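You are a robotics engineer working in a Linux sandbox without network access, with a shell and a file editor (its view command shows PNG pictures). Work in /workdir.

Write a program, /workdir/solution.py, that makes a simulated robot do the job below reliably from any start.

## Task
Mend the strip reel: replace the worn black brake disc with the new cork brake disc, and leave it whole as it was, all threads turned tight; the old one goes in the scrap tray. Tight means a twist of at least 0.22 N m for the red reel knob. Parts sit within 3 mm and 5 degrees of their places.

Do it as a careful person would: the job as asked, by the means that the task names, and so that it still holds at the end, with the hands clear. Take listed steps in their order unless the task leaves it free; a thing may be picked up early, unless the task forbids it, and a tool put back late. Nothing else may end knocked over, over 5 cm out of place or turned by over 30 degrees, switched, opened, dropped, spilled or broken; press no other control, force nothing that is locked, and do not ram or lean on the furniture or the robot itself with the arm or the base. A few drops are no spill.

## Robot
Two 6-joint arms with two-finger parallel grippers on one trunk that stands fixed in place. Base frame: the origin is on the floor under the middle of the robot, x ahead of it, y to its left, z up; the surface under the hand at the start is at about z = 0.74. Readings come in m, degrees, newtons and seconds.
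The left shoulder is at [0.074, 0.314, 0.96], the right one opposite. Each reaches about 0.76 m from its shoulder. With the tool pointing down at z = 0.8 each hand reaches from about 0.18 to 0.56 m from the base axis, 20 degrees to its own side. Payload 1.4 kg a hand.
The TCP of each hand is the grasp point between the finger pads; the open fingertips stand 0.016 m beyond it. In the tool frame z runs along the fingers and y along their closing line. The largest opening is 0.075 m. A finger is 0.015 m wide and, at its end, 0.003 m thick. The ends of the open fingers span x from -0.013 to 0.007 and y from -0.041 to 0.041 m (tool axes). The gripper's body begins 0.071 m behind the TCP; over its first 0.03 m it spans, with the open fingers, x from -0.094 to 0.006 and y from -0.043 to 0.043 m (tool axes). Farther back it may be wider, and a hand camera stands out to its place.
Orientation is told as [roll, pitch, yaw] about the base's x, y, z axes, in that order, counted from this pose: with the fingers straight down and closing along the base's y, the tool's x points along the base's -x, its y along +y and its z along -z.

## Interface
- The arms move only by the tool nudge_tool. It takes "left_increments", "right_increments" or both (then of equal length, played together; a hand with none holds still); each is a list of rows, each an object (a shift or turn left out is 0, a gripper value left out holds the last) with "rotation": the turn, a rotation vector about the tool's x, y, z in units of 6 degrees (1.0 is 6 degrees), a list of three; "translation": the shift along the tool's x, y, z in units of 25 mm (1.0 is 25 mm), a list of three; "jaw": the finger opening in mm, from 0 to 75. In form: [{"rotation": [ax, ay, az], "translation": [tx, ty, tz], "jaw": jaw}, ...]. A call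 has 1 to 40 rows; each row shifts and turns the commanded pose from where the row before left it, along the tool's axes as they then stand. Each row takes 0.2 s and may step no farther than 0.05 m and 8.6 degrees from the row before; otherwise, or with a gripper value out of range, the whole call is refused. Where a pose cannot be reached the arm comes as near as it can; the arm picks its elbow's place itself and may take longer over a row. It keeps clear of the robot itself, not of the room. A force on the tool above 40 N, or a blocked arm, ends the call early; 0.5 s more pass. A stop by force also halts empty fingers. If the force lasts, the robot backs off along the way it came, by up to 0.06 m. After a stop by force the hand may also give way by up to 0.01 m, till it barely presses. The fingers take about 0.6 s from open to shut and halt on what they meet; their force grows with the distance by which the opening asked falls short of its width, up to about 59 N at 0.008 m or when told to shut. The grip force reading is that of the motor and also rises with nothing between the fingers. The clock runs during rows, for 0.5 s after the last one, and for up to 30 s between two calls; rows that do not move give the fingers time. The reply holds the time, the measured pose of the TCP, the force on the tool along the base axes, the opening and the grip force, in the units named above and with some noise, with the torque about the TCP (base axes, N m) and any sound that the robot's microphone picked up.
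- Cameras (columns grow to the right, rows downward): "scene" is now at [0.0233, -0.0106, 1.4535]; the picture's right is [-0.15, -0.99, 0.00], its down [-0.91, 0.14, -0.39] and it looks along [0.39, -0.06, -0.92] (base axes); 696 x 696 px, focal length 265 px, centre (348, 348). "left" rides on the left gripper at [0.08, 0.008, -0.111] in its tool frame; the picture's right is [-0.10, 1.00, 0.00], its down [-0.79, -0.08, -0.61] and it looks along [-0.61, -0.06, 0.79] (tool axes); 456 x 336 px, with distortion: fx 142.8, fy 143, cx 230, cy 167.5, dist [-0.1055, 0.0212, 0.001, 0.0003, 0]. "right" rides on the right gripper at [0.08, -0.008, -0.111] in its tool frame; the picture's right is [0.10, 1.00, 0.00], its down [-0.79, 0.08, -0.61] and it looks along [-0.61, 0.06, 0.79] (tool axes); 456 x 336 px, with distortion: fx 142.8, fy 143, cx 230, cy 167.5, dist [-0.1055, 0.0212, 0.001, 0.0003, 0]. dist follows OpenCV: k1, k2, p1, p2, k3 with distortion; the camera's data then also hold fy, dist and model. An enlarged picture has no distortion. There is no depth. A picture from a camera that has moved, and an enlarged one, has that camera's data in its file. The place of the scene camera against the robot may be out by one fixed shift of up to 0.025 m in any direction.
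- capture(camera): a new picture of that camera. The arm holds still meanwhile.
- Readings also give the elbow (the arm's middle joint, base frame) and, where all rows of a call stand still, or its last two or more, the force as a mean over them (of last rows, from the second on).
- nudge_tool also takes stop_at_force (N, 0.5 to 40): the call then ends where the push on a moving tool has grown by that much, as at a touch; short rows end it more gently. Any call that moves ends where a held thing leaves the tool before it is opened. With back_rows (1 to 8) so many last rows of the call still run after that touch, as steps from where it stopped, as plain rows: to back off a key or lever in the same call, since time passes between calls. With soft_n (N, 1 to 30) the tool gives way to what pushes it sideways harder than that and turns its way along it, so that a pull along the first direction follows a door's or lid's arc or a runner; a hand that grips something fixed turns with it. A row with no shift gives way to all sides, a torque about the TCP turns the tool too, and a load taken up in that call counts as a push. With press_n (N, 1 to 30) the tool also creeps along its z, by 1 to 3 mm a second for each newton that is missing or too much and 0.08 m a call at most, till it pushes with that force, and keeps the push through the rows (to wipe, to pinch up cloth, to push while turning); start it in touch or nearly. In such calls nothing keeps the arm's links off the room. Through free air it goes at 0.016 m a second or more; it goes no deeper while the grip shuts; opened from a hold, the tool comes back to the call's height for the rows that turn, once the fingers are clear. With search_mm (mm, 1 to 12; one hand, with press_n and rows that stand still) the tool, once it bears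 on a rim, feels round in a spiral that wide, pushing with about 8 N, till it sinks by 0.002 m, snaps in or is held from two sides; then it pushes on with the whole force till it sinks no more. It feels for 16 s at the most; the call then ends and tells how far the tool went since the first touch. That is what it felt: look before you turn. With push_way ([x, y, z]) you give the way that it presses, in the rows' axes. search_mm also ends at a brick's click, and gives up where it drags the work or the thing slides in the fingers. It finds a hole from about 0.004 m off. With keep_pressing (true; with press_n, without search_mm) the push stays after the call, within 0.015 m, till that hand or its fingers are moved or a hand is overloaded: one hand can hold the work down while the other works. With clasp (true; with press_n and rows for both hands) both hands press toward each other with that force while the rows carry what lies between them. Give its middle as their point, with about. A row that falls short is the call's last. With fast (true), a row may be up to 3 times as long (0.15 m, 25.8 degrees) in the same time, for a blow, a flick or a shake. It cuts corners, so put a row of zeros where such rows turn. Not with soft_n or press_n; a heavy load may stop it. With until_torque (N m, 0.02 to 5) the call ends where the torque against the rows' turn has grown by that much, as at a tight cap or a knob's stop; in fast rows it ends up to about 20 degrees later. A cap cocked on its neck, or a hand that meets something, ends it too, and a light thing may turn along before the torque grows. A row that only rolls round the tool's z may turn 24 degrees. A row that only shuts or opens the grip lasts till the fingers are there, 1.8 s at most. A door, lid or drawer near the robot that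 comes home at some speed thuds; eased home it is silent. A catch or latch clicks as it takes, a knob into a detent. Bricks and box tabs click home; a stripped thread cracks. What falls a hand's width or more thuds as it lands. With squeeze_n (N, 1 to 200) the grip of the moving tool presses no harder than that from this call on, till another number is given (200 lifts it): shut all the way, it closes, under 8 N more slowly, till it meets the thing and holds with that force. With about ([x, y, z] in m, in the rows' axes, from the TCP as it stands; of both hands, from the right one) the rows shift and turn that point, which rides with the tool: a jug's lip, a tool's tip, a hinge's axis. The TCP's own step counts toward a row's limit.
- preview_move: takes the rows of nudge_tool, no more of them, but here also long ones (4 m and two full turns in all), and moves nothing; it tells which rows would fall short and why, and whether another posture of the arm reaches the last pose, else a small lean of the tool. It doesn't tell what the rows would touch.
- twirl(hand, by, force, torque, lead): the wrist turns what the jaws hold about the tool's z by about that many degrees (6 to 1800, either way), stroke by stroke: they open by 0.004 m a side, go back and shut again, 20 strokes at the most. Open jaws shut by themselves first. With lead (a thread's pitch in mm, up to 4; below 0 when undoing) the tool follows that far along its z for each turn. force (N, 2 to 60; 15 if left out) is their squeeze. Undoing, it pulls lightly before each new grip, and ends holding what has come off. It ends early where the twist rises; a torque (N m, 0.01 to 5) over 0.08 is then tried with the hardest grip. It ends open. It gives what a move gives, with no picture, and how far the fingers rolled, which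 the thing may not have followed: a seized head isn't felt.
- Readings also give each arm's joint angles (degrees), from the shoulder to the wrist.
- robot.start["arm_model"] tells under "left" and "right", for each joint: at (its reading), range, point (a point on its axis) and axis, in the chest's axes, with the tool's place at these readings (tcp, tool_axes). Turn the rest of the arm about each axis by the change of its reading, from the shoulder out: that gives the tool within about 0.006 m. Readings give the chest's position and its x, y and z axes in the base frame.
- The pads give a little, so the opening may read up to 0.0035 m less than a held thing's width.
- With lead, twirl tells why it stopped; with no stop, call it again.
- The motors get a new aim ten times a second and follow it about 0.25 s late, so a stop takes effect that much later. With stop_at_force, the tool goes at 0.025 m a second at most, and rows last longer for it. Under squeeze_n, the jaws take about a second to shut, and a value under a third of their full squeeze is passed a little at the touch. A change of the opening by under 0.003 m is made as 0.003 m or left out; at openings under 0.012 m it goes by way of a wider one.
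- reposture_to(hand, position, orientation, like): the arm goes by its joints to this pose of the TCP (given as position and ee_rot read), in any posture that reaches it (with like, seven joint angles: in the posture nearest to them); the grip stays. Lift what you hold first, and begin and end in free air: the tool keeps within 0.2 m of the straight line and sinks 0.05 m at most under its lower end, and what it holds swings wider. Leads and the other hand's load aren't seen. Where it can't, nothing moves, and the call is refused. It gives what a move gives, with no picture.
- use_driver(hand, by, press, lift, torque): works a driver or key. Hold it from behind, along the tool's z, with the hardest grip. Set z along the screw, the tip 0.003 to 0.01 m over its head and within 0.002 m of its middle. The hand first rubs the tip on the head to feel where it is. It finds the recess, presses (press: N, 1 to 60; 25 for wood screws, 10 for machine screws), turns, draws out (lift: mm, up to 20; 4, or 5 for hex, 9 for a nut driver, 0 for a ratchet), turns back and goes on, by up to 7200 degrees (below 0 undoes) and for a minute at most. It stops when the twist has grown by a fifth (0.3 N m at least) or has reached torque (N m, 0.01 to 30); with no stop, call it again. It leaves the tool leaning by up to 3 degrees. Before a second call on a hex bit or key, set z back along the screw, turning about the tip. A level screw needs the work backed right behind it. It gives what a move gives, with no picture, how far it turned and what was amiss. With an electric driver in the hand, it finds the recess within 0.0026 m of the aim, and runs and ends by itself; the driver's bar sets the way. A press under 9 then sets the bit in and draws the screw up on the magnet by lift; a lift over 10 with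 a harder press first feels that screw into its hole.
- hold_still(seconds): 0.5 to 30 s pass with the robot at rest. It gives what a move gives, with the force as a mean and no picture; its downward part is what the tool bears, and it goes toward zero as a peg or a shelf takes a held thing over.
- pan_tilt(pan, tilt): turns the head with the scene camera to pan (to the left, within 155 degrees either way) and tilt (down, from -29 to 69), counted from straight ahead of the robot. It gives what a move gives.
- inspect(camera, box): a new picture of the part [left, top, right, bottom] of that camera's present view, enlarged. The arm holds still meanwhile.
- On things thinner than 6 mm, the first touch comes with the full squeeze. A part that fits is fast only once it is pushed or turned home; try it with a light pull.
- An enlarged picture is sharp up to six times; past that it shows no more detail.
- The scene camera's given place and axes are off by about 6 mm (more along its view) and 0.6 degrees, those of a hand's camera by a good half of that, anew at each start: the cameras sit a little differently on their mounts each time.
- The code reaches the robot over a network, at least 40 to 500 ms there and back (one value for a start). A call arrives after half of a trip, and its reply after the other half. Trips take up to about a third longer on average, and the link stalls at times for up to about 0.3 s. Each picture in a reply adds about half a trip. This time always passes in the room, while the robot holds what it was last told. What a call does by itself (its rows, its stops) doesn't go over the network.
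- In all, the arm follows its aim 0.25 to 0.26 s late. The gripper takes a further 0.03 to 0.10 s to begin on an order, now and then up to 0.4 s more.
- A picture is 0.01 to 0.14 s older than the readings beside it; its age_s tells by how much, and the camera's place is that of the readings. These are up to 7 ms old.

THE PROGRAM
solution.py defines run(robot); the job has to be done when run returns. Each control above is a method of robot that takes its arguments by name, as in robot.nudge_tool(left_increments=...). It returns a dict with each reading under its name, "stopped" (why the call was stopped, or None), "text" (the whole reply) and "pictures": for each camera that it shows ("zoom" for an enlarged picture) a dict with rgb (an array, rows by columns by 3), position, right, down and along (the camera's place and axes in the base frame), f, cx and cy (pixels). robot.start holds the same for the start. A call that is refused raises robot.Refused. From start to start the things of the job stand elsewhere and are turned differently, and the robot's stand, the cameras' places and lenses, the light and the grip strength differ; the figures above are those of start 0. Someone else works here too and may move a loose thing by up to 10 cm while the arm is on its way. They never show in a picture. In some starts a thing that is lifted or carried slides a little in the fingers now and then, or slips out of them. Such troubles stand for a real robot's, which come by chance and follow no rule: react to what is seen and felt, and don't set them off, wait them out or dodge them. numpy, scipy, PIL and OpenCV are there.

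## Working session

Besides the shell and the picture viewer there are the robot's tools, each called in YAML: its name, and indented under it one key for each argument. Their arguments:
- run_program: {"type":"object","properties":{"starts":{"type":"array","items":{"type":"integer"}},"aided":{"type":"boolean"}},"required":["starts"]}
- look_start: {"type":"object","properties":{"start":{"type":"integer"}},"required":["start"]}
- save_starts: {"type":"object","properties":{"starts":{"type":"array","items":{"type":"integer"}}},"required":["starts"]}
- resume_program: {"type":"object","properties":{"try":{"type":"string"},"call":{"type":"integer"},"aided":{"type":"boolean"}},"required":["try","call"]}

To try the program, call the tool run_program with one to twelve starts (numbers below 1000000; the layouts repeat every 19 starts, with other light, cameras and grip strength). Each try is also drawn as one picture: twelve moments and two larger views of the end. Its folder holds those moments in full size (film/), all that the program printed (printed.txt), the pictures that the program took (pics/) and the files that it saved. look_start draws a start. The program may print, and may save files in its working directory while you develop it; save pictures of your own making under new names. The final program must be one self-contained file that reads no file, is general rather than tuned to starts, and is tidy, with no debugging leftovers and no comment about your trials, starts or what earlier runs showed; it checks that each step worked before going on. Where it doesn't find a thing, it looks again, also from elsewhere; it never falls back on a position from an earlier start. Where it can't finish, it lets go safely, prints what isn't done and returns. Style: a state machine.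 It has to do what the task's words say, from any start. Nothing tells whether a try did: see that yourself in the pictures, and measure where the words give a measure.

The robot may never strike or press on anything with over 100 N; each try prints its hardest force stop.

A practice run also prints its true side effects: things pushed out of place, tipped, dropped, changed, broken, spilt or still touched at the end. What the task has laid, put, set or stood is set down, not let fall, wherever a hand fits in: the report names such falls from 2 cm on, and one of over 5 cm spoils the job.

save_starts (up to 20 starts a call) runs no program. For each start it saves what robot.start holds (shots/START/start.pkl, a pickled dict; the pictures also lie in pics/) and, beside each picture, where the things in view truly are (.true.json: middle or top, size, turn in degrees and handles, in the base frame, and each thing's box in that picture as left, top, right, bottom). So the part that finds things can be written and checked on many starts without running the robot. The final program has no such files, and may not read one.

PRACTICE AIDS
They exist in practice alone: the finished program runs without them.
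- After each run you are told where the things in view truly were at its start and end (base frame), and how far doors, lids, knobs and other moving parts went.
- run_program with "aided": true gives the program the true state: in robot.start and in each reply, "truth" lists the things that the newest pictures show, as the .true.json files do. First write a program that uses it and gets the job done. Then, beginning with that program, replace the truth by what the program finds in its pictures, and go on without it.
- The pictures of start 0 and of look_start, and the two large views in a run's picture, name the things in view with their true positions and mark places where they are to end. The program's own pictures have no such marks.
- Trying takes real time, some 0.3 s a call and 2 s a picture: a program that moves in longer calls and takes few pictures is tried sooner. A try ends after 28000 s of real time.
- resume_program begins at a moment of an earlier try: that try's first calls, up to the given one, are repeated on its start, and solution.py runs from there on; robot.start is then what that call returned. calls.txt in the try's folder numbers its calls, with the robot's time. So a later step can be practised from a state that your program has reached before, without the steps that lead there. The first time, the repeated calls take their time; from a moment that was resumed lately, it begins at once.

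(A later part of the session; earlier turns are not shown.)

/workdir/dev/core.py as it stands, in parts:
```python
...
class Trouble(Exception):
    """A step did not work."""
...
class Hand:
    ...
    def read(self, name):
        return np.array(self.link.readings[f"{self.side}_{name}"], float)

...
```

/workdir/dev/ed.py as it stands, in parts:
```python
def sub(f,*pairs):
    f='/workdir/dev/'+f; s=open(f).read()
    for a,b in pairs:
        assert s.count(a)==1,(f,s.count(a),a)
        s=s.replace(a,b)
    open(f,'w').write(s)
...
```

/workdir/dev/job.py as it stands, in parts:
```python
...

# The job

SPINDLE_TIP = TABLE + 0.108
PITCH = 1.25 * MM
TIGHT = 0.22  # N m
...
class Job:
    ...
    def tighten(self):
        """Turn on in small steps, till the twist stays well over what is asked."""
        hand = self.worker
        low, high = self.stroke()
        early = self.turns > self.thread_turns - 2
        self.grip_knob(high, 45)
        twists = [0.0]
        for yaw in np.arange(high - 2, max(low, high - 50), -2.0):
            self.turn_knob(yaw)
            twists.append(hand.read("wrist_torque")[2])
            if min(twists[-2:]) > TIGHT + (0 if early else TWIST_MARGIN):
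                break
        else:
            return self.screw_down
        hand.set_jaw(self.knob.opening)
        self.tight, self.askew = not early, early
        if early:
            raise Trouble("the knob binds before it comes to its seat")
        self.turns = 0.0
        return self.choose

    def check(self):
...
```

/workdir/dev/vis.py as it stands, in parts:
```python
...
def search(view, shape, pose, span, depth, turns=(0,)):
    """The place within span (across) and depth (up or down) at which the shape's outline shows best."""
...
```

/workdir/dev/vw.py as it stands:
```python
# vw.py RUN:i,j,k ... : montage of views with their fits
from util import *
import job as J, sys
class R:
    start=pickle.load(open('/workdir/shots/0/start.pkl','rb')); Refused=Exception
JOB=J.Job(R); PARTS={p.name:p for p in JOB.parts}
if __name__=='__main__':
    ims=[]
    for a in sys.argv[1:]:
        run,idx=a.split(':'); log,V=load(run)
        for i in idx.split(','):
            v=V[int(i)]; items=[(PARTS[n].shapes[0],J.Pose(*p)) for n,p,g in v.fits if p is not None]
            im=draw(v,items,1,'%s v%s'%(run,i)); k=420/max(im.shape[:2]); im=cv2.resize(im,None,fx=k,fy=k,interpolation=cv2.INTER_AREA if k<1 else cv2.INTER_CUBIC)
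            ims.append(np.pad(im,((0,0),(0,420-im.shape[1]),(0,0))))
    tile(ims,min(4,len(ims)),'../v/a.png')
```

```bash
cd /workdir/runs; grep -n "== \|tighten\|screw_down" 055_start138/trace.txt | tail -8; sed -n '/screw_down/,$p' 055_start138/trace.txt | tail -32 | cut -c1-170
```

```text
309:== put_on spring call 293 t544
322:== pick_up knob call 305 t559
330:== recover knob call 311 t568
331:== pick_up knob call 311 t568
344:== start_thread knob call 323 t588
356:== screw_down knob call 334 t607
414:== tighten knob call 391 t789
435:== check  call 411 t820
   #386 t774 r n2  p [ 426.  -101.4  857.4] yaw -60.8 F [1.4, 1.2, -0.6] Tz -0.01 w 55.9 0.1  
   #387 t780 r n26  p [ 428.9 -102.7  858.4] yaw 117.5 F [0.5, -0.1, -0.2] Tz -0.02 w 55.9 0.1  
   #388 t781 r n2  p [ 428.6 -101.7  858.7] yaw 118.3 F [-1.5, -0.5, 0.7] Tz 0.03 w 55.9 0.1  
   #389 t782 r n2  p [ 427.7 -102.1  857.4] yaw 118.2 F [0.6, -0.3, 0.1] Tz 0.01 w 55.9 0.0  
   #390 t784 r n2 {'squeeze_n': 25} p [ 426.8 -102.   857.6] yaw 118.5 F [-1.6, -1.4, 0.5] Tz 0.01 w 37.0 24.8  
   #391 t789 r n25 {'until_torque': 0.1} p [ 427.5 -102.3  857. ] yaw -54.0 F [-2.3, -0.3, -1.4] Tz -0.11 w 37.0 24.2 stopped in row 25 (right hand): the torque grew by t
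== tighten knob call 391 t789
   #392 t791 r n2  p [ 428.3 -102.2  857.5] yaw -53.4 F [-0.8, -0.4, 0.7] Tz -0.02 w 54.8 0.2  
   #393 t796 r n23  p [ 427.5 -103.   855.9] yaw 118.4 F [1.0, 0.1, 0.2] Tz 0.01 w 54.8 0.0  
   #394 t797 r n2  p [ 427.4 -101.3  857. ] yaw 118.5 F [1.6, 0.0, 0.3] Tz -0.01 w 54.8 0.1  
   #395 t798 r n2 {'squeeze_n': 45} p [ 426.9 -101.6  857.5] yaw 118.5 F [1.4, 0.3, 0.1] Tz 0.02 w 37.0 40.6  
   #396 t800 r n4  p [ 426.9 -101.5  857.3] yaw 117.6 F [-2.4, -2.4, 0.6] Tz 0.25 w 37.0 40.9  
   #397 t801 r n4  p [ 427.  -102.   857.4] yaw 115.9 F [0.9, -0.6, -0.2] Tz 0.2 w 37.0 41.2  
   #398 t802 r n4  p [ 427.2 -102.4  857.3] yaw 114.4 F [-1.2, -0.9, -0.2] Tz 0.28 w 37.0 41.6  
   #399 t804 r n4  p [ 427.4 -102.6  857.4] yaw 112.1 F [-1.7, -1.7, 0.2] Tz 0.31 w 37.0 40.5  
   #400 t805 r n4  p [ 426.8 -101.9  857.5] yaw 110.7 F [2.6, 0.3, 0.9] Tz 0.3 w 37.0 41.3  
   #401 t806 r n4  p [ 427.1 -102.6  857.5] yaw 108.6 F [-1.5, -3.5, 0.1] Tz 0.41 w 37.0 41.1  
   #402 t808 r n4  p [ 427.2 -102.6  857.6] yaw 107.0 F [0.1, -1.3, 0.7] Tz 0.37 w 37.0 41.4  
   #403 t809 r n4  p [ 427.  -102.2  857.7] yaw 104.9 F [1.6, -0.4, 1.5] Tz 0.39 w 37.0 41.1  
   #404 t811 r n4  p [ 426.9 -101.9  857.7] yaw 102.9 F [-0.8, -0.5, -0.3] Tz 0.33 w 37.0 41.0  
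   #405 t812 r n4  p [ 427.1 -101.9  857.7] yaw 100.6 F [-1.8, -1.3, 0.4] Tz 0.35 w 36.7 40.4  
   #406 t814 r n4  p [ 427.  -100.9  857.5] yaw 97.9 F [-3.7, -3.3, 0.3] Tz 0.23 w 36.7 39.7  
   #407 t815 r n4  p [ 427.  -100.6  857.8] yaw 96.5 F [-1.2, -2.4, 0.1] Tz 0.35 w 36.7 39.2  
   #408 t816 r n4  p [ 427.3 -100.9  858.1] yaw 94.8 F [3.4, 1.9, 0.3] Tz 0.28 w 36.5 38.6  
   #409 t818 r n4  p [ 427.4 -100.7  858. ] yaw 93.4 F [1.8, 1.4, -0.3] Tz 0.41 w 36.5 38.6  
   #410 t819 r n4  p [ 427.5 -100.8  857.9] yaw 91.7 F [1.8, 0.9, 0.2] Tz 0.49 w 36.5 39.0  
   #411 t820 r n2  p [427.  -99.6 858.5] yaw 88.7 F [-0.9, -0.3, 0.2] Tz -0.03 w 55.6 0.0  
== check  call 411 t820
   #412 t823 r n13  p [ 428.2 -103.4  889.3] yaw 28.0 F [-1.4, -0.6, -0.4] Tz 0.02 w 55.6 0.0  
   spindle v77 [-0.4 -0.9 47.1]
   fit v78 knob [ 428.  -103.2  837.8] d [ 0.4 -1.1 -0.2] tilt [ 0. -0.] yaw 0 
   #415 t830 r n29  p [ 218.9 -499.   978.9] yaw -30.2 F [1.1, 0.2, 0.5] Tz -0.01 w 55.6 0.2  
```

```bash
cd /workdir/runs; cat > ../dev/t56.py <<'E'
import re,glob,numpy as np
rows=[]
for f in sorted(sum([glob.glob(p+'_start*/trace.txt') for p in ('041','043','044','045','046','055')],[])):
    st=None; free=[]; tight=[]; n=0
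    for l in open(f):
        if l.startswith('== '):
            st=l.split()[1]
            if st=='tighten': tight=[]; n+=1
        m=re.search(r' n(\d+) (\{.*?\})? ?p .* Tz (\S+) w (\S+) (\S+)(.*)',l)
        if not m: continue
        if st=='screw_down' and 'until_torque' in (m[2] or '') and 'stopped' not in m[6]: free.append(float(m[3]))
        if st=='tighten' and m[1]=='4' and float(m[5])>20: tight.append(float(m[3]))
    if tight: rows.append((np.mean(free),np.std(free),len(tight),np.mean(tight[-2:]),np.mean(tight[-4:]),n))
r=np.array(rows); np.set_printoptions(precision=3,suppress=True)
print(len(r)); 
for q in (0,5,50,95,100): print(q,np.percentile(r,q,axis=0))
print('net last4', np.sort(r[:,4]-r[:,0])[:10]); print('net last2', np.sort(r[:,3]-r[:,0])[:10])
E
python3 ../dev/t56.py
```

```text
63
0 [0.01  0.012 7.    0.39  0.323 1.   ]
5 [0.021 0.015 7.    0.395 0.336 1.   ]
50 [ 0.032  0.022 11.     0.435  0.38   1.   ]
95 [ 0.046  0.032 12.9    0.475  0.412  1.   ]
100 [ 0.056  0.035 15.     0.48   0.43   1.   ]
net last4 [0.282 0.295 0.299 0.305 0.317 0.319 0.32  0.32  0.321 0.321]
net last2 [0.359 0.36  0.36  0.364 0.364 0.368 0.368 0.369 0.369 0.374]
```

```bash
cd /workdir/dev; cat build.py; cat ed.py; grep -n -B3 -A3 "^# Pictures\|^# Fitting\|^# The robot\|^# The things\|^# Geometry" vis.py core.py shapes.py | head -70; cat x9.py
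```

```text
import sys,pickle,zlib,base64
# build.py [final] [resume=RUN:CALL] [extra.py] : joins the files into solution.py
args=sys.argv[1:]; out=[]
def text(f):
    s=open('/workdir/dev/'+f).read()
    return (s.split('#---\n',1)[1] if '#---\n' in s else s).rstrip('\n')+'\n'
out=[text(f) for f in('vis.py','core.py','shapes.py','job.py')]
res=[]
for a in args:
    if a.startswith('resume='):
        run,calls=a[7:].split(':'); S,start,bench=pickle.load(open(f'/workdir/runs/{run}/snap.pkl','rb'))
        import numpy as np
        for p in start['pictures'].values(): pass
        res.append(([S[int(c)] for c in calls.split(',')],start,bench))
if res: out.append('RESUME=%r\n'%base64.b64encode(zlib.compress(pickle.dumps(res))).decode())
out+=[text(a) for a in args if a.endswith('.py')]
if 'final' not in args: out.append(text('rec.py'))
open('/workdir/solution.py','w').write('\n'.join(out))
def sub(f,*pairs):
    f='/workdir/dev/'+f; s=open(f).read()
    for a,b in pairs:
        assert s.count(a)==1,(f,s.count(a),a)
        s=s.replace(a,b)
    open(f,'w').write(s)
def method(f,name,text):
    """replace (or delete) the method of that name"""
    import re
    f='/workdir/dev/'+f; s=open(f).read()
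    m=list(re.finditer(r'^    def %s\(.*?(?=^    def |^    # |^    @|^\S|\Z)'%name,s,re.S|re.M)); assert len(m)==1,(name,len(m))
    m=m[0]; old=m.group(0); tail=old[len(old.rstrip('\n')):]
    s=s[:m.start()]+(text.strip('\n')+tail if text else '')+s[m.end():]
    open(f,'w').write(s)
vis.py-27-DOWN = np.diag([-1.0, 1.0, -1.0])  # the tool's axes with the fingers straight down
vis.py-28-
vis.py-29-
vis.py:30:# Geometry
vis.py-31-
vis.py-32-
vis.py-33-def unit(v):
--
vis.py-85-        return self.R[:, 2]
vis.py-86-
vis.py-87-
vis.py:88:# Pictures
vis.py-89-
vis.py-90-def camera_of(picture):
vis.py-91-    axes = np.array([picture["right"], picture["down"], picture["along"]]).T
--
vis.py-174-    return out.reshape(uv.shape[:-1] + image.shape[2:])
vis.py-175-
vis.py-176-
vis.py:177:# Fitting shapes to edges
vis.py-178-
vis.py-179-class Shape:
vis.py-180-    """The edges of an upright part, in mm, with the origin in the middle of its foot; rough is how far they stray."""
--
core.py-2-#---
core.py-3-
core.py-4-
core.py:5:# The robot
core.py-6-
core.py-7-TABLE = 0.74  # the bench's height; each hand learns from its pictures how far its own readings differ
core.py-8-CRUISE = 0.888  # the TCP's height at which a held part clears the spindle
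--
shapes.py-2-#---
shapes.py-3-
shapes.py-4-
shapes.py:5:# The things on the bench
shapes.py-6-
shapes.py-7-MATCHED, SURE = 0.55, 0.9  # shares of a shape's edges that have to show
shapes.py-8-
def experiment(job):
    rng=np.random.default_rng(int(job.link.robot.start['pictures']['scene']['rgb'].astype(int).sum())+8)
    def step(state):
        try: return state()
        except Exception as e: errs.append(str(e)[-28:]); return job.recover
    def true(part,hand):
        ts=job.link('capture',camera=hand.side).get('truth',[])+job.link('capture',camera='scene').get('truth',[])
        t=[t for t in ts if t['name']==part.name and 'centre' in t]
        return 'unseen' if not t else 'at %s d%.0f tilt %s'%(np.round(np.array(t[0]['centre'])*1e3).astype(int),apart(np.array(t[0]['centre']),job.spindle)*1e3,t[0]['tilt'])
    state=job.survey; errs=[]
    for part in (job.keeper,job.reel):
        while state and not (part.place=='bench' and state==job.choose): state=step(state)
        for k in range(3):
            hand=job.worker; home=part.pose.p.copy(); job.part=part; errs=[]
            try:
                job.pick_up()
                if hand.held is not part: print('other hand has it'); return
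                a=job.spindle_stance(hand.grip,part.seat); a=at_height(a,CRUISE); b=at_height(hand.goal,CRUISE)
                if rng.random()<0.5: hand.travel(a); a,b=b,a
                poses=hand.path([a],0.022,7); n=int(rng.uniform(0,1)*len(poses))
                rows=hand.rows((poses+poses[-1:]*3)[:n+3]); rows[n]['jaw']=WIDE
                hand.nudge(rows); hand.aim=hand.reading(); hand.nudge([{'jaw':0.0},{}])
            except Trouble as e: print('setup',str(e)[-40:])
            txt='DROP %s %s'%(part.name.split()[-1],true(part,hand)); note(txt); c0=len(_LOG); job.troubles=0; state=job.recover
            while state and len(_LOG)-c0<170:
                state=step(state)
                if state==job.choose and part.place in('bench','hidden') and not any(h.held for h in job.hands): break
                if state==job.choose and part.place=='spindle' and not job.askew: break
            print(txt,'call',c0,'->',part.place,true(part,hand),len(_LOG)-c0,'calls',len(errs),'troubles',sorted(set(errs)) if len(errs)>3 else '')
            if part.place=='spindle':
                while state and not (part.place=='bench' and state==job.choose): state=step(state)
            if part.place!='bench' or not state: return
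```

```bash
cd /workdir/dev; python3 - <<'E'
from ed import *
sub('vis.py',("# Pictures\n\ndef","# Pictures\n\n\ndef"),("# Fitting shapes to edges\n\nclass","# Fitting shapes to edges\n\n\nclass"))
sub('core.py',("#---\n\n\n# The robot","#---\n\n# The robot"))
sub('shapes.py',("#---\n\n\n# The things","#---\n\n# The things"))
sub('job.py',("#---\n\n\n# The job","#---\n\n# The job"),
 ("""            raise Trouble("the knob binds before it comes to its seat")
        self.turns = 0.0
""","""            raise Trouble("the knob binds before it comes to its seat")
        print(f"The twist on the knob reads {np.mean(twists[-2:]):.2f} N m.")
        self.turns = 0.0
"""))
E
python3 build.py; python3 -c "import ast;ast.parse(open('/workdir/solution.py').read())"
```

```text
(no output)
```

run_program:
  starts: [151,152,153,154,155,156,157,158,159,160,161,162]
  aided: false

```text
start 151: the program ran to its end; ended at 902 s after 401 calls; force stops 0; side effects: none; picture: runs/065_start151/film.png
truly, at the start (base frame, m): new cork brake disc middle [0.378, -0.027, 0.745], turned 42.0 degrees; brass coil reel middle [0.427, 0.23, 0.799], turned -90.0 degrees; black star keeper middle [0.427, 0.23, 0.806], turned -90.0 degrees; red reel knob middle [0.427, 0.23, 0.848], turned -90.0 degrees; scrap tray top [0.341, 0.108, 0.744], turned 163.0 degrees; yellow plug middle [0.335, -0.442, 0.747], turned 1.0 degrees; white plug middle [0.251, -0.442, 0.747], turned 1.0 degrees; scrap tray middle [0.341, 0.108, 0.752], turned 163.0 degrees
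truly, at the end (base frame, m): new cork brake disc middle [0.428, 0.229, 0.781], turned 136.0 degrees; brass coil reel middle [0.428, 0.231, 0.799], turned -90.0 degrees; black star keeper middle [0.427, 0.229, 0.806], turned -30.0 degrees; yellow brake spring middle [0.427, 0.23, 0.828], turned -87.0 degrees; red reel knob middle [0.427, 0.23, 0.848], turned 93.0 degrees; worn black brake disc middle [0.344, 0.108, 0.749], turned -113.0 degrees; scrap tray top [0.341, 0.108, 0.744], turned 163.0 degrees; white plug middle [0.251, -0.442, 0.747], turned 1.0 degrees; yellow plug middle [0.335, -0.442, 0.747], turned 1.0 degrees
pick_up: the black star keeper lies a little way off
The twist on the knob reads 0.46 N m.
Done: the cork disc is in, the knob is tight and the worn disc lies in the tray.
calls 401 t 902 cpu 23

start 152: the program ran to its end; ended at 951 s after 420 calls; force stops 0; side effects: none; picture: runs/065_start152/film.png
truly, at the start (base frame, m): new cork brake disc middle [0.405, 0.059, 0.745], turned -156.0 degrees; brass coil reel middle [0.477, 0.18, 0.799], turned -90.0 degrees; black star keeper middle [0.477, 0.18, 0.806], turned -90.0 degrees; yellow brake spring middle [0.477, 0.18, 0.828], turned -90.0 degrees; red reel knob middle [0.477, 0.18, 0.848], turned -90.0 degrees; scrap tray top [0.375, -0.121, 0.744], turned -171.0 degrees; scrap tray middle [0.375, -0.121, 0.752], turned -171.0 degrees; yellow plug middle [0.385, -0.492, 0.747], turned 1.0 degrees; white plug middle [0.301, -0.492, 0.747], turned 1.0 degrees; strip reel leaflet middle [0.675, 0.248, 0.873], turned -89.0 degrees
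truly, at the end (base frame, m): new cork brake disc middle [0.478, 0.18, 0.781], turned -136.0 degrees; brass coil reel middle [0.477, 0.179, 0.799], turned -88.0 degrees; black star keeper middle [0.478, 0.18, 0.806], turned -90.0 degrees; yellow brake spring middle [0.477, 0.18, 0.828], turned -89.0 degrees; red reel knob middle [0.477, 0.18, 0.848], turned 100.0 degrees; worn black brake disc middle [0.384, -0.124, 0.749], turned -144.0 degrees; scrap tray top [0.375, -0.121, 0.744], turned -171.0 degrees; white plug middle [0.301, -0.492, 0.747], turned 1.0 degrees; yellow plug middle [0.385, -0.492, 0.747], turned 1.0 degrees
pick_up: the worn black brake disc lies a little way off
The twist on the knob reads 0.42 N m.
Done: the cork disc is in, the knob is tight and the worn disc lies in the tray.
calls 420 t 951 cpu 31

start 153: the program ran to its end; ended at 884 s after 445 calls; force stops 0; side effects: none; picture: runs/065_start153/film.png
truly, at the start (base frame, m): new cork brake disc middle [0.473, -0.183, 0.745], turned -26.0 degrees; brass coil reel middle [0.427, 0.13, 0.799], turned -90.0 degrees; black star keeper middle [0.427, 0.13, 0.806], turned -90.0 degrees; yellow brake spring middle [0.427, 0.13, 0.828], turned -90.0 degrees; red reel knob middle [0.427, 0.13, 0.848], turned -90.0 degrees; scrap tray top [0.311, -0.014, 0.744], turned 46.0 degrees; scrap tray middle [0.311, -0.014, 0.752], turned 46.0 degrees; strip reel leaflet middle [0.638, 0.166, 0.873], turned -97.0 degrees
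truly, at the end (base frame, m): new cork brake disc middle [0.426, 0.13, 0.781], turned 38.0 degrees; brass coil reel middle [0.428, 0.13, 0.799], turned -92.0 degrees; black star keeper middle [0.427, 0.131, 0.806], turned -90.0 degrees; yellow brake spring middle [0.427, 0.13, 0.828], turned -95.0 degrees; red reel knob middle [0.427, 0.13, 0.848], turned 114.0 degrees; worn black brake disc middle [0.305, -0.01, 0.749], turned -119.0 degrees; scrap tray top [0.311, -0.014, 0.744], turned 46.0 degrees; white plug middle [0.251, -0.542, 0.747], turned 0.0 degrees; yellow plug middle [0.335, -0.542, 0.747], turned 0.0 degrees
The twist on the knob reads 0.50 N m.
Done: the cork disc is in, the knob is tight and the worn disc lies in the tray.
calls 445 t 884 cpu 23

start 154: the program ran to its end; ended at 948 s after 413 calls; force stops 0; side effects: none; picture: runs/065_start154/film.png
truly, at the start (base frame, m): new cork brake disc middle [0.251, -0.21, 0.745], turned 169.0 degrees; brass coil reel middle [0.377, 0.18, 0.799], turned -90.0 degrees; black star keeper middle [0.377, 0.18, 0.806], turned -90.0 degrees; yellow brake spring middle [0.377, 0.18, 0.828], turned -90.0 degrees; red reel knob middle [0.377, 0.18, 0.848], turned -90.0 degrees; scrap tray top [0.313, 0.005, 0.744], turned -14.0 degrees; scrap tray middle [0.313, 0.005, 0.752], turned -14.0 degrees; strip reel leaflet middle [0.624, 0.152, 0.873], turned -77.0 degrees
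truly, at the end (base frame, m): new cork brake disc middle [0.378, 0.18, 0.781], turned 154.0 degrees; brass coil reel middle [0.378, 0.18, 0.799], turned -89.0 degrees; black star keeper middle [0.378, 0.18, 0.806], turned -91.0 degrees; yellow brake spring middle [0.377, 0.18, 0.828], turned -89.0 degrees; red reel knob middle [0.377, 0.18, 0.848], turned 91.0 degrees; worn black brake disc middle [0.311, 0.012, 0.749], turned -119.0 degrees; scrap tray top [0.313, 0.005, 0.744], turned -14.0 degrees; white plug middle [0.201, -0.492, 0.747], turned 0.0 degrees; yellow plug middle [0.285, -0.492, 0.747], turned 0.0 degrees
pick_up: the new cork brake disc lies a little way off
The twist on the knob reads 0.42 N m.
Done: the cork disc is in, the knob is tight and the worn disc lies in the tray.
calls 413 t 947 cpu 27

start 155: the program ran to its end; ended at 889 s after 435 calls; force stops 0; side effects: none; picture: runs/065_start155/film.png
truly, at the start (base frame, m): new cork brake disc middle [0.279, -0.042, 0.745], turned -158.0 degrees; brass coil reel middle [0.377, 0.08, 0.799], turned -90.0 degrees; black star keeper middle [0.377, 0.08, 0.806], turned -90.0 degrees; yellow brake spring middle [0.377, 0.08, 0.828], turned -90.0 degrees; red reel knob middle [0.377, 0.08, 0.848], turned -90.0 degrees; scrap tray top [0.3, -0.283, 0.744], turned -42.0 degrees; scrap tray middle [0.3, -0.283, 0.752], turned -42.0 degrees; strip reel leaflet middle [0.628, 0.046, 0.873], turned -81.0 degrees
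truly, at the end (base frame, m): new cork brake disc middle [0.378, 0.079, 0.781], turned -140.0 degrees; brass coil reel middle [0.377, 0.081, 0.799], turned -102.0 degrees; black star keeper middle [0.378, 0.081, 0.806], turned -90.0 degrees; yellow brake spring middle [0.377, 0.08, 0.828], turned -94.0 degrees; red reel knob middle [0.377, 0.08, 0.848], turned 93.0 degrees; worn black brake disc middle [0.291, -0.273, 0.749], turned 176.0 degrees; scrap tray top [0.3, -0.283, 0.744], turned -42.0 degrees; white plug middle [0.201, -0.592, 0.747], turned 1.0 degrees; yellow plug middle [0.285, -0.592, 0.747], turned 1.0 degrees; scrap tray middle [0.3, -0.283, 0.752], turned -42.0 degrees
The twist on the knob reads 0.42 N m.
Done: the cork disc is in, the knob is tight and the worn disc lies in the tray.
calls 435 t 889 cpu 24

start 156: the program ran to its end; ended at 978 s after 434 calls; force stops 0; side effects: none; picture: runs/065_start156/film.png
truly, at the start (base frame, m): new cork brake disc middle [0.363, -0.282, 0.745], turned 38.0 degrees; brass coil reel middle [0.427, 0.08, 0.799], turned -90.0 degrees; black star keeper middle [0.427, 0.08, 0.806], turned -90.0 degrees; yellow brake spring middle [0.427, 0.08, 0.828], turned -90.0 degrees; red reel knob middle [0.427, 0.08, 0.848], turned -90.0 degrees; scrap tray top [0.375, -0.067, 0.744], turned 83.0 degrees; scrap tray middle [0.375, -0.067, 0.752], turned 83.0 degrees
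truly, at the end (base frame, m): new cork brake disc middle [0.426, 0.08, 0.781], turned 104.0 degrees; brass coil reel middle [0.427, 0.081, 0.799], turned -98.0 degrees; black star keeper middle [0.427, 0.081, 0.806], turned -90.0 degrees; yellow brake spring middle [0.428, 0.08, 0.828], turned -101.0 degrees; red reel knob middle [0.427, 0.08, 0.848], turned 96.0 degrees; worn black brake disc middle [0.377, -0.066, 0.749], turned 162.0 degrees; scrap tray top [0.375, -0.067, 0.744], turned 83.0 degrees; white plug middle [0.251, -0.592, 0.747], turned 0.0 degrees; yellow plug middle [0.335, -0.592, 0.747], turned 0.0 degrees
The twist on the knob reads 0.42 N m.
Done: the cork disc is in, the knob is tight and the worn disc lies in the tray.
calls 434 t 978 cpu 25

start 157: the program ran to its end; ended at 818 s after 409 calls; force stops 0; side effects: none; picture: runs/065_start157/film.png
truly, at the start (base frame, m): new cork brake disc middle [0.252, -0.082, 0.745], turned -161.0 degrees; brass coil reel middle [0.429, -0.104, 0.799], turned -135.0 degrees; black star keeper middle [0.429, -0.104, 0.806], turned -135.0 degrees; yellow brake spring middle [0.429, -0.104, 0.828], turned -135.0 degrees; red reel knob middle [0.429, -0.104, 0.848], turned -135.0 degrees; scrap tray top [0.302, -0.276, 0.744], turned -48.0 degrees; scrap tray middle [0.302, -0.276, 0.752], turned -48.0 degrees; strip reel leaflet middle [0.653, -0.322, 0.873], turned -132.0 degrees
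truly, at the end (base frame, m): new cork brake disc middle [0.429, -0.104, 0.781], turned 168.0 degrees; brass coil reel middle [0.429, -0.104, 0.799], turned -128.0 degrees; black star keeper middle [0.429, -0.105, 0.806], turned -135.0 degrees; yellow brake spring middle [0.43, -0.104, 0.828], turned -128.0 degrees; red reel knob middle [0.429, -0.104, 0.848], turned 45.0 degrees; worn black brake disc middle [0.299, -0.268, 0.749], turned -154.0 degrees; scrap tray top [0.302, -0.276, 0.744], turned -48.0 degrees; scrap tray middle [0.302, -0.276, 0.752], turned -48.0 degrees; yellow plug middle [-0.111, -0.514, 0.747], turned -44.0 degrees
The twist on the knob reads 0.49 N m.
Done: the cork disc is in, the knob is tight and the worn disc lies in the tray.
calls 409 t 818 cpu 23

start 158: the program ran to its end; ended at 942 s after 435 calls; force stops 0; side effects: none; picture: runs/065_start158/film.png
truly, at the start (base frame, m): new cork brake disc middle [0.379, -0.168, 0.745], turned 100.0 degrees; brass coil reel middle [0.427, 0.13, 0.799], turned -90.0 degrees; black star keeper middle [0.427, 0.13, 0.806], turned -90.0 degrees; red reel knob middle [0.427, 0.13, 0.848], turned -90.0 degrees; scrap tray top [0.291, 0.014, 0.744], turned 9.0 degrees; scrap tray middle [0.291, 0.014, 0.752], turned 9.0 degrees; strip reel leaflet middle [0.701, 0.19, 0.873], turned -93.0 degrees
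truly, at the end (base frame, m): new cork brake disc middle [0.427, 0.131, 0.781], turned 82.0 degrees; brass coil reel middle [0.428, 0.13, 0.799], turned -93.0 degrees; black star keeper middle [0.428, 0.13, 0.806], turned -90.0 degrees; yellow brake spring middle [0.427, 0.13, 0.828], turned -93.0 degrees; red reel knob middle [0.427, 0.13, 0.848], turned 113.0 degrees; worn black brake disc middle [0.291, 0.019, 0.749], turned -119.0 degrees; scrap tray top [0.291, 0.014, 0.744], turned 9.0 degrees; white plug middle [0.251, -0.542, 0.747], turned 0.0 degrees; yellow plug middle [0.335, -0.542, 0.747], turned 0.0 degrees
pick_up: the left hand was stopped on its way: out of reach
The twist on the knob reads 0.45 N m.
Done: the cork disc is in, the knob is tight and the worn disc lies in the tray.
calls 435 t 942 cpu 23

start 159: the program ran to its end; ended at 927 s after 474 calls; force stops 0; side effects: none; picture: runs/065_start159/film.png
truly, at the start (base frame, m): new cork brake disc middle [0.341, 0.068, 0.745], turned 25.0 degrees; brass coil reel middle [0.427, 0.23, 0.799], turned -90.0 degrees; black star keeper middle [0.427, 0.23, 0.806], turned -90.0 degrees; red reel knob middle [0.427, 0.23, 0.848], turned -90.0 degrees; scrap tray top [0.325, -0.104, 0.744], turned -135.0 degrees; yellow plug middle [0.335, -0.442, 0.747], turned 1.0 degrees; white plug middle [0.251, -0.442, 0.747], turned 1.0 degrees; scrap tray middle [0.325, -0.104, 0.752], turned -135.0 degrees; strip reel leaflet middle [0.678, 0.181, 0.873], turned -85.0 degrees
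truly, at the end (base frame, m): new cork brake disc middle [0.426, 0.23, 0.781], turned 54.0 degrees; brass coil reel middle [0.427, 0.23, 0.799], turned -90.0 degrees; black star keeper middle [0.427, 0.231, 0.806], turned -90.0 degrees; yellow brake spring middle [0.426, 0.23, 0.828], turned -87.0 degrees; red reel knob middle [0.427, 0.23, 0.848], turned 11.0 degrees; worn black brake disc middle [0.321, -0.101, 0.749], turned 154.0 degrees; scrap tray top [0.325, -0.104, 0.744], turned -135.0 degrees; white plug middle [0.251, -0.442, 0.747], turned 1.0 degrees; yellow plug middle [0.335, -0.442, 0.747], turned 1.0 degrees
pick_up: the left hand was stopped on its way: stopped in row 11 (left hand): the held thing left the tool; the commanded pose is now the measured one
stand_up: the red reel knob does not lie as it seemed to
pick_up: the red reel knob does not lie as it seemed to
stand_up: the red reel knob does not lie as it seemed to
The twist on the knob reads 0.41 N m.
Done: the cork disc is in, the knob is tight and the worn disc lies in the tray.
calls 474 t 927 cpu 42

start 160: the program ran to its end; ended at 843 s after 417 calls; force stops 0; side effects: none; picture: runs/065_start160/film.png
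truly, at the start (base frame, m): new cork brake disc middle [0.377, 0.041, 0.745], turned -113.0 degrees; brass coil reel middle [0.377, 0.18, 0.799], turned -90.0 degrees; black star keeper middle [0.377, 0.18, 0.806], turned -90.0 degrees; yellow brake spring middle [0.377, 0.18, 0.828], turned -90.0 degrees; red reel knob middle [0.377, 0.18, 0.848], turned -90.0 degrees; scrap tray top [0.342, -0.108, 0.744], turned 110.0 degrees; scrap tray middle [0.342, -0.108, 0.752], turned 110.0 degrees; strip reel leaflet middle [0.648, 0.224, 0.873], turned -105.0 degrees
truly, at the end (base frame, m): new cork brake disc middle [0.378, 0.18, 0.781], turned -96.0 degrees; brass coil reel middle [0.377, 0.18, 0.799], turned -87.0 degrees; black star keeper middle [0.376, 0.18, 0.806], turned -89.0 degrees; yellow brake spring middle [0.378, 0.18, 0.828], turned -88.0 degrees; red reel knob middle [0.377, 0.18, 0.848], turned 56.0 degrees; worn black brake disc middle [0.337, -0.108, 0.749], turned 126.0 degrees; scrap tray top [0.342, -0.108, 0.744], turned 110.0 degrees; white plug middle [0.201, -0.492, 0.747], turned 0.0 degrees; yellow plug middle [0.285, -0.492, 0.747], turned 0.0 degrees
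pick_up: the brass coil reel lies a little way off
The twist on the knob reads 0.47 N m.
Done: the cork disc is in, the knob is tight and the worn disc lies in the tray.
calls 417 t 843 cpu 23

start 161: the program ran to its end; ended at 915 s after 406 calls; force stops 0; side effects: none; picture: runs/065_start161/film.png
truly, at the start (base frame, m): new cork brake disc middle [0.358, -0.157, 0.745], turned -4.0 degrees; brass coil reel middle [0.377, 0.13, 0.799], turned -90.0 degrees; black star keeper middle [0.377, 0.13, 0.806], turned -90.0 degrees; yellow brake spring middle [0.377, 0.13, 0.828], turned -90.0 degrees; red reel knob middle [0.377, 0.13, 0.848], turned -90.0 degrees; scrap tray top [0.344, -0.035, 0.744], turned -27.0 degrees; scrap tray middle [0.344, -0.035, 0.752], turned -27.0 degrees; strip reel leaflet middle [0.605, 0.212, 0.873], turned -81.0 degrees
truly, at the end (base frame, m): new cork brake disc middle [0.376, 0.13, 0.781], turned 69.0 degrees; brass coil reel middle [0.378, 0.13, 0.799], turned -94.0 degrees; black star keeper middle [0.377, 0.129, 0.806], turned -90.0 degrees; yellow brake spring middle [0.377, 0.13, 0.828], turned -94.0 degrees; red reel knob middle [0.377, 0.13, 0.848], turned 86.0 degrees; worn black brake disc middle [0.335, -0.038, 0.749], turned -147.0 degrees; scrap tray top [0.344, -0.035, 0.744], turned -27.0 degrees; white plug middle [0.201, -0.542, 0.747], turned 0.0 degrees; yellow plug middle [0.285, -0.542, 0.747], turned 0.0 degrees
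pick_up: the new cork brake disc lies a little way off
The twist on the knob reads 0.43 N m.
Done: the cork disc is in, the knob is tight and the worn disc lies in the tray.
calls 406 t 915 cpu 23

start 162: the program ran to its end; ended at 840 s after 410 calls; force stops 0; side effects: none; picture: runs/065_start162/film.png
truly, at the start (base frame, m): new cork brake disc middle [0.502, -0.178, 0.745], turned 60.0 degrees; brass coil reel middle [0.477, 0.18, 0.799], turned -90.0 degrees; black star keeper middle [0.477, 0.18, 0.806], turned -90.0 degrees; yellow brake spring middle [0.477, 0.18, 0.828], turned -90.0 degrees; red reel knob middle [0.477, 0.18, 0.848], turned -90.0 degrees; scrap tray top [0.469, -0.007, 0.744], turned 2.0 degrees; scrap tray middle [0.469, -0.007, 0.752], turned 2.0 degrees
truly, at the end (base frame, m): new cork brake disc middle [0.477, 0.18, 0.781], turned 159.0 degrees; brass coil reel middle [0.477, 0.181, 0.799], turned -83.0 degrees; black star keeper middle [0.477, 0.181, 0.806], turned -90.0 degrees; yellow brake spring middle [0.477, 0.179, 0.828], turned -91.0 degrees; red reel knob middle [0.477, 0.18, 0.848], turned 90.0 degrees; worn black brake disc middle [0.461, -0.007, 0.749], turned 138.0 degrees; scrap tray top [0.469, -0.007, 0.744], turned 2.0 degrees; white plug middle [0.301, -0.492, 0.747], turned 1.0 degrees; yellow plug middle [0.385, -0.492, 0.747], turned 1.0 degrees
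The twist on the knob reads 0.43 N m.
Done: the cork disc is in, the knob is tight and the worn disc lies in the tray.
calls 410 t 840 cpu 23
```

```bash
cd /workdir; cd runs; grep -n "== \|fit v.* reel" 065_start155/trace.txt | grep -A4 "reel call" | cut -c1-130 | head -40; grep -A14 "== take_off reel\|== put_on reel\|== pick_up reel\|== park reel" 065_start155/trace.txt | grep "#\|==" | cut -c1-120
```

```text
170:== take_off reel call 162 t347
173:   fit v24 reel [372.7  87.6 787.2] d [0.5 0.6 0.2] tilt [-0.1  0.1] yaw -0 
184:   fit v25 reel [373.8  85.5 859.4] d [-0.7  0.4  1.2] tilt [-0.   0.4] yaw -0 
185:== park reel call 176 t368
188:   fit v26 reel [373.  269.3 776.4] d [ 0.  0. -0.] tilt [-0.2 -0.3] yaw 28 
193:   fit v27 reel [373.5 267.5 739.3] d [ 0.8  0.5 -0.7] tilt [ 0.3 -0.6] yaw 29  
194:== take_off disc call 184 t380
209:== park disc call 198 t401
--
273:== pick_up reel call 260 t515
275:   fit v50 reel [374.2 268.5 739. ] d [ 0.6  1.1 -1. ] tilt [ 0.1 -0.4] yaw 28  
277:   fit v51 reel [373.1 268.5 737.6] d [-1.1  0.  -2.4] tilt [ 0.4 -0.5] yaw 28  
284:   fit v52 reel [371.8 266.6 738. ] d [-1.1 -1.9 -2. ] tilt [ 0.4 -0.5] yaw 28  
288:   fit v53 reel [373.5 266.2 856.8] d [-0.2  0.3 -0.4] tilt [-0.  -0.3] yaw 28 
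289:== put_on reel call 275 t538
291:   fit v54 reel [371.6  83.1 861.8] d [-0.  -0.  -0.1] tilt [0.1 0.5] yaw -0 
301:   fit v57 reel [371.9  86.9 786.9] d [-0.4 -0.1 -0.1] tilt [0.  0.1] yaw 0 
302:== pick_up keeper call 287 t554
316:== put_on keeper call 300 t577
== take_off reel call 162 t347
   #163 t352 l n19  p [370.6  86.3 889.3] yaw -34.3 F [-0.3, 0.0, -0.4] Tz -0.03 w 48.9 0.0  
   #166 t354 l n3  p [371.6  86.7 887.9] yaw -34.2 F [0.9, -1.5, -0.3] Tz 0.01 w 48.9 0.0  
   #167 t355 l n2  p [372.2  87.6 879.8] yaw -34.6 F [0.9, -0.7, 0.7] Tz 0.0 w 48.9 0.1  
   #168 t356 l n2  p [372.5  87.8 877. ] yaw -34.2 F [1.4, -1.3, 0.4] Tz 0.01 w 48.9 0.1  
   #169 t357 l n2  p [373.8  86.4 878.1] yaw -34.3 F [-1.7, 0.2, -0.6] Tz 0.02 w 48.9 0.0  
   #170 t360 l n14 {'stop_at_force': 6} p [372.4  86.5 814.9] yaw -34.2 F [-0.2, 0.6, -0.3] Tz 0.04 w 48.9 0.1  
   #171 t361 l n2  p [373.1  87.3 814. ] yaw -34.1 F [0.0, -0.9, 0.2] Tz -0.03 w 48.9 0.0  
   #172 t362 l n2  p [371.6  88.2 812. ] yaw -34.5 F [1.6, 0.2, -0.3] Tz 0.02 w 48.9 0.1  
   #173 t363 l n2  p [372.3  87.1 813.5] yaw -34.4 F [-0.4, 0.2, -0.3] Tz 0.03 w 48.9 0.1  
   #174 t365 l n2 {'squeeze_n': 30} p [372.7  86.6 813.7] yaw -34.4 F [-0.2, -0.6, -0.6] Tz 0.03 w 29.1 27.3  
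   #175 t368 l n11  p [374.7  85.7 884.8] yaw -34.5 F [-0.6, 0.0, -3.0] Tz 0.0 w 29.1 27.6  
== park reel call 176 t368
   #177 t371 l n10  p [373.1 269.6 890.1] yaw -6.0 F [0.5, -0.6, -3.7] Tz 0.0 w 29.1 27.4  
   #178 t372 l n5  p [373.8 269.5 802. ] yaw -5.9 F [-1.3, 0.1, -2.8] Tz -0.01 w 29.1 27.3  
   #180 t374 l n2  p [375.3 267.7 795.7] yaw -5.9 F [-0.3, 0.2, -3.2] Tz 0.0 w 29.1 27.1  
   #181 t377 l n16 {'stop_at_force': 4} p [373.5 267.  765.3] yaw -5.8 F [-1.7, -0.2, -2.0] Tz -0.01 w 29.1 27.6 stopped
   #182 t378 l n2  p [373.2 266.8 766. ] yaw -5.8 F [-0.8, 0.1, -0.3] Tz -0.01 w 48.1 0.1  
   #183 t380 l n6  p [372.5 267.1 810. ] yaw -5.7 F [1.3, 0.1, -0.4] Tz 0.01 w 48.1 0.0  
== take_off disc call 184 t380
   #185 t384 l n13  p [372.8  85.  889.8] yaw -34.3 F [1.8, -2.5, -0.2] Tz 0.04 w 72.0 0.0  
   #188 t385 l n3  p [371.7  87.5 887.5] yaw -34.2 F [1.2, 0.3, 0.3] Tz 0.03 w 72.0 0.0  
   #189 t386 l n2  p [372.3  87.1 879.2] yaw -34.2 F [-0.6, 0.8, 1.0] Tz 0.02 w 72.0 0.1  
== pick_up reel call 260 t515
   #261 t519 l n10  p [374.1 267.3 889. ] yaw -6.1 F [2.1, -0.2, 0.2] Tz 0.03 w 47.6 0.0  
   #263 t523 l n18 {'stop_at_force': 10} p [375.  267.3 809. ] yaw -6.0 F [0.2, -0.1, 0.2] Tz -0.03 w 47.6 0.0  
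   #265 t524 l n2  p [373.8 269.1 795.9] yaw -5.9 F [0.0, -0.8, 0.5] Tz 0.01 w 47.6 0.0  
   #266 t526 l n2  p [372.5 268.9 795.8] yaw -5.9 F [0.8, -0.6, 0.0] Tz 0.0 w 47.6 0.1  
   #267 t528 l n7 {'stop_at_force': 6} p [372.2 268.4 767.7] yaw -6.0 F [0.6, 0.7, 0.8] Tz -0.03 w 47.6 0.2  
   #268 t528 l n2  p [371.8 268.8 766.3] yaw -5.9 F [0.9, 0.0, 0.3] Tz -0.01 w 47.6 0.2  
   #269 t530 l n2  p [373.6 268.4 765.3] yaw -5.9 F [-0.3, -0.1, 0.1] Tz 0.02 w 47.6 0.0  
   #270 t531 l n2  p [372.8 267.5 765.7] yaw -6.3 F [-1.2, 0.0, 0.3] Tz 0.01 w 47.6 0.0  
   #272 t532 l n2  p [371.9 266.8 767. ] yaw -5.8 F [0.4, 0.3, 0.5] Tz 0.0 w 47.6 0.1  
   #273 t534 l n2 {'squeeze_n': 30} p [371.2 266.8 766.9] yaw -5.8 F [0.4, 0.7, -1.4] Tz 0.01 w 29.1 29.2  
   #274 t538 l n17  p [373.2 266.4 884.2] yaw -5.7 F [0.6, 0.1, -4.7] Tz 0.01 w 29.1 29.8  
== put_on reel call 275 t538
   #276 t541 l n10  p [371.6  83.8 889.4] yaw -34.5 F [-0.6, 0.6, -4.0] Tz -0.01 w 29.1 29.4  
   #279 t542 l n2  p [370.7  88.1 881.2] yaw -34.4 F [-0.7, 0.0, -4.2] Tz -0.01 w 29.1 29.4  
   #280 t543 l n2  p [373.4  87.3 882.5] yaw -34.0 F [-1.6, 0.8, -3.7] Tz 0.02 w 29.1 29.3  
   #281 t544 l n2  p [372.4  87.5 881.4] yaw -34.1 F [-0.7, 1.4, -3.1] Tz 0.01 w 29.1 29.2  
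   #282 t550 l n25 {'stop_at_force': 7} p [371.2  88.5 814.6] yaw -34.0 F [-1.5, 0.0, -1.0] Tz -0.01 w 27.6 28.9 stopped
   #283 t551 l n2  p [371.   88.9 814.4] yaw -34.0 F [-0.6, 0.0, 0.3] Tz -0.01 w 47.6 0.1  
   #284 t553 l n6  p [371.2  88.9 858.5] yaw -34.1 F [0.3, -0.3, 0.1] Tz 0.03 w 47.6 0.0  
   #285 t554 l n4  p [372.4  86.6 889.6] yaw -34.2 F [-1.2, 0.5, -1.0] Tz -0.02 w 47.6 0.1  
== pick_up keeper call 287 t554
   #288 t558 l n15  p [461.5 418.3 889.9] yaw 16.6 F [-1.0, -0.1, -0.4] Tz 0.03 w 63.7 0.1  
```

run_program:
  starts: [155,162]
  aided: true

```text
start 155: the program ran to its end; ended at 894 s after 440 calls; force stops 0; side effects: none; picture: runs/066_start155/film.png
truly, at the start (base frame, m): new cork brake disc middle [0.279, -0.042, 0.745], turned -158.0 degrees; brass coil reel middle [0.377, 0.08, 0.799], turned -90.0 degrees; black star keeper middle [0.377, 0.08, 0.806], turned -90.0 degrees; yellow brake spring middle [0.377, 0.08, 0.828], turned -90.0 degrees; red reel knob middle [0.377, 0.08, 0.848], turned -90.0 degrees; scrap tray top [0.3, -0.283, 0.744], turned -42.0 degrees; scrap tray middle [0.3, -0.283, 0.752], turned -42.0 degrees; strip reel leaflet middle [0.628, 0.046, 0.873], turned -81.0 degrees
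truly, at the end (base frame, m): new cork brake disc middle [0.377, 0.08, 0.781], turned -141.0 degrees; brass coil reel middle [0.378, 0.08, 0.799], turned -91.0 degrees; black star keeper middle [0.378, 0.08, 0.806], turned -90.0 degrees; yellow brake spring middle [0.378, 0.08, 0.828], turned -92.0 degrees; red reel knob middle [0.377, 0.08, 0.848], turned 92.0 degrees; worn black brake disc middle [0.29, -0.272, 0.749], turned 178.0 degrees; scrap tray top [0.3, -0.283, 0.744], turned -42.0 degrees; white plug middle [0.201, -0.592, 0.747], turned 1.0 degrees; yellow plug middle [0.285, -0.592, 0.747], turned 1.0 degrees; scrap tray middle [0.3, -0.283, 0.752], turned -42.0 degrees
The twist on the knob reads 0.42 N m.
Done: the cork disc is in, the knob is tight and the worn disc lies in the tray.
calls 440 t 894 cpu 28

start 162: the program ran to its end; ended at 865 s after 426 calls; force stops 0; side effects: none; picture: runs/066_start162/film.png
truly, at the start (base frame, m): new cork brake disc middle [0.502, -0.178, 0.745], turned 60.0 degrees; brass coil reel middle [0.477, 0.18, 0.799], turned -90.0 degrees; black star keeper middle [0.477, 0.18, 0.806], turned -90.0 degrees; yellow brake spring middle [0.477, 0.18, 0.828], turned -90.0 degrees; red reel knob middle [0.477, 0.18, 0.848], turned -90.0 degrees; scrap tray top [0.469, -0.007, 0.744], turned 2.0 degrees; scrap tray middle [0.469, -0.007, 0.752], turned 2.0 degrees
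truly, at the end (base frame, m): new cork brake disc middle [0.477, 0.18, 0.781], turned 149.0 degrees; brass coil reel middle [0.476, 0.18, 0.799], turned -83.0 degrees; black star keeper middle [0.477, 0.18, 0.806], turned -90.0 degrees; yellow brake spring middle [0.477, 0.179, 0.828], turned -85.0 degrees; red reel knob middle [0.477, 0.18, 0.848], turned 93.0 degrees; worn black brake disc middle [0.458, -0.007, 0.749], turned 138.0 degrees; scrap tray top [0.469, -0.007, 0.744], turned 2.0 degrees; white plug middle [0.301, -0.492, 0.747], turned 1.0 degrees; yellow plug middle [0.385, -0.492, 0.747], turned 1.0 degrees
pick_up: the left hand was stopped on its way: stopped in row 6 (left hand): the held thing left the tool; the commanded pose is now the measured one
The twist on the knob reads 0.42 N m.
Done: the cork disc is in, the knob is tight and the worn disc lies in the tray.
calls 426 t 865 cpu 27
```

```bash
cd /workdir/runs; for r in 066_start162 066_start155; do grep "== .* reel\|fit v.* reel" $r/trace.txt | sed 's/\[[^]]*\]//g; s/ d  tilt //' | cut -c1-70 | tr '\n' ';' | sed 's/   */ /g'; echo; done; ls 066_start162/pics | sed -n '24,30p'
```

```text
 fit v0 reel yaw -0 true -90.0 0;== take_off reel call 161 t333; fit v24 reel yaw -0 true -90.0 0; fit v25 reel yaw -0 true -83.0 1;== park reel call 171 t350; fit v26 reel yaw 24 true -59.0 0; fit v27 reel yaw 23 true -59.0 0;== pick_up reel call 252 t493; fit v50 reel yaw 23 true -59.0 0; fit v51 reel yaw 23 true -59.0 0; fit v52 reel yaw 23 true -59.0 0; fit v53 reel yaw 24 true -59.0 0;== put_on reel call 262 t510; fit v54 reel yaw 0 true -83.0 1; fit v57 reel yaw 0 true -83.0 0;
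 fit v0 reel yaw -0 true -90.0 0;== take_off reel call 165 t352; fit v24 reel yaw -0 true -90.0 0; fit v25 reel yaw -0 true -90.0 0;== park reel call 176 t370; fit v26 reel yaw 29 true -62.0 1; fit v27 reel yaw 29 true -62.0 0;== pick_up reel call 263 t520; fit v50 reel yaw 29 true -62.0 0; fit v51 reel yaw 29 true -62.0 0; fit v52 reel yaw 29 true -62.0 0; fit v53 reel yaw 28 true -62.0 0;== put_on reel call 278 t543; fit v54 reel yaw -0 true -91.0 1; fit v57 reel yaw 0 true -91.0 0;
025_zoom.png
027_zoom.json
027_zoom.png
028_zoom.json
028_zoom.png
144_zoom.json
144_zoom.png
```

```bash
cd /workdir/dev; python3 vw.py 066_start162:24,27,57 2>&1 | tail -3
```

```text
(no output)
```

View /workdir/v/a.png

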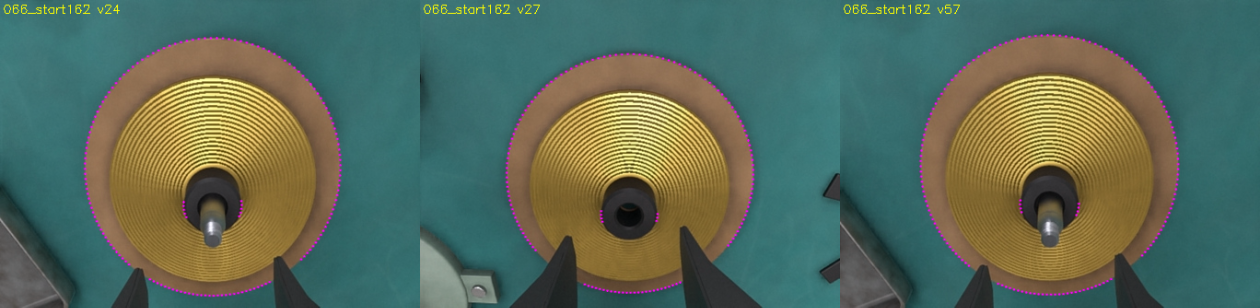

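```bash
cd /workdir/dev; python3 build.py final; cd ..; wc -l solution.py; awk 'length($0)>120' solution.py; python3 - <<'E'
import ast,re,collections
s=open('/workdir/solution.py').read(); t=ast.parse(s)
print('triple blanks',s.count('\n\n\n\n'), 'file io', re.findall(r'open\(|np\.load|pickle|truth|imwrite|sleep',s))
names=collections.Counter(re.findall(r'[A-Za-z_]\w*',s))
defs=[n.name for n in ast.walk(t) if isinstance(n,(ast.FunctionDef,ast.ClassDef))]+[x.id for n in t.body if isinstance(n,ast.Assign) for g in n.targets for x in ast.walk(g) if isinstance(x,ast.Name)]
print('used once',[d for d in defs if names[d]<2])
E
grep -n "print(" solution.py | cut -c1-130
```

```text
1870 solution.py
triple blanks 0 file io []
used once ['__matmul__', '__call__']
1056:                print(f"{state.__name__}: {trouble}")
1314:        print(f"The twist on the knob reads {np.mean(twists[-2:]):.2f} N m.")
1326:        print("Done: the cork disc is in, the knob is tight and the worn disc lies in the tray.")
1397:        print(f"Not done: {'; '.join(undone)}.")
1602:            print(f"The {hand.side} fingertips do not show; that camera's place is taken as given.")
```

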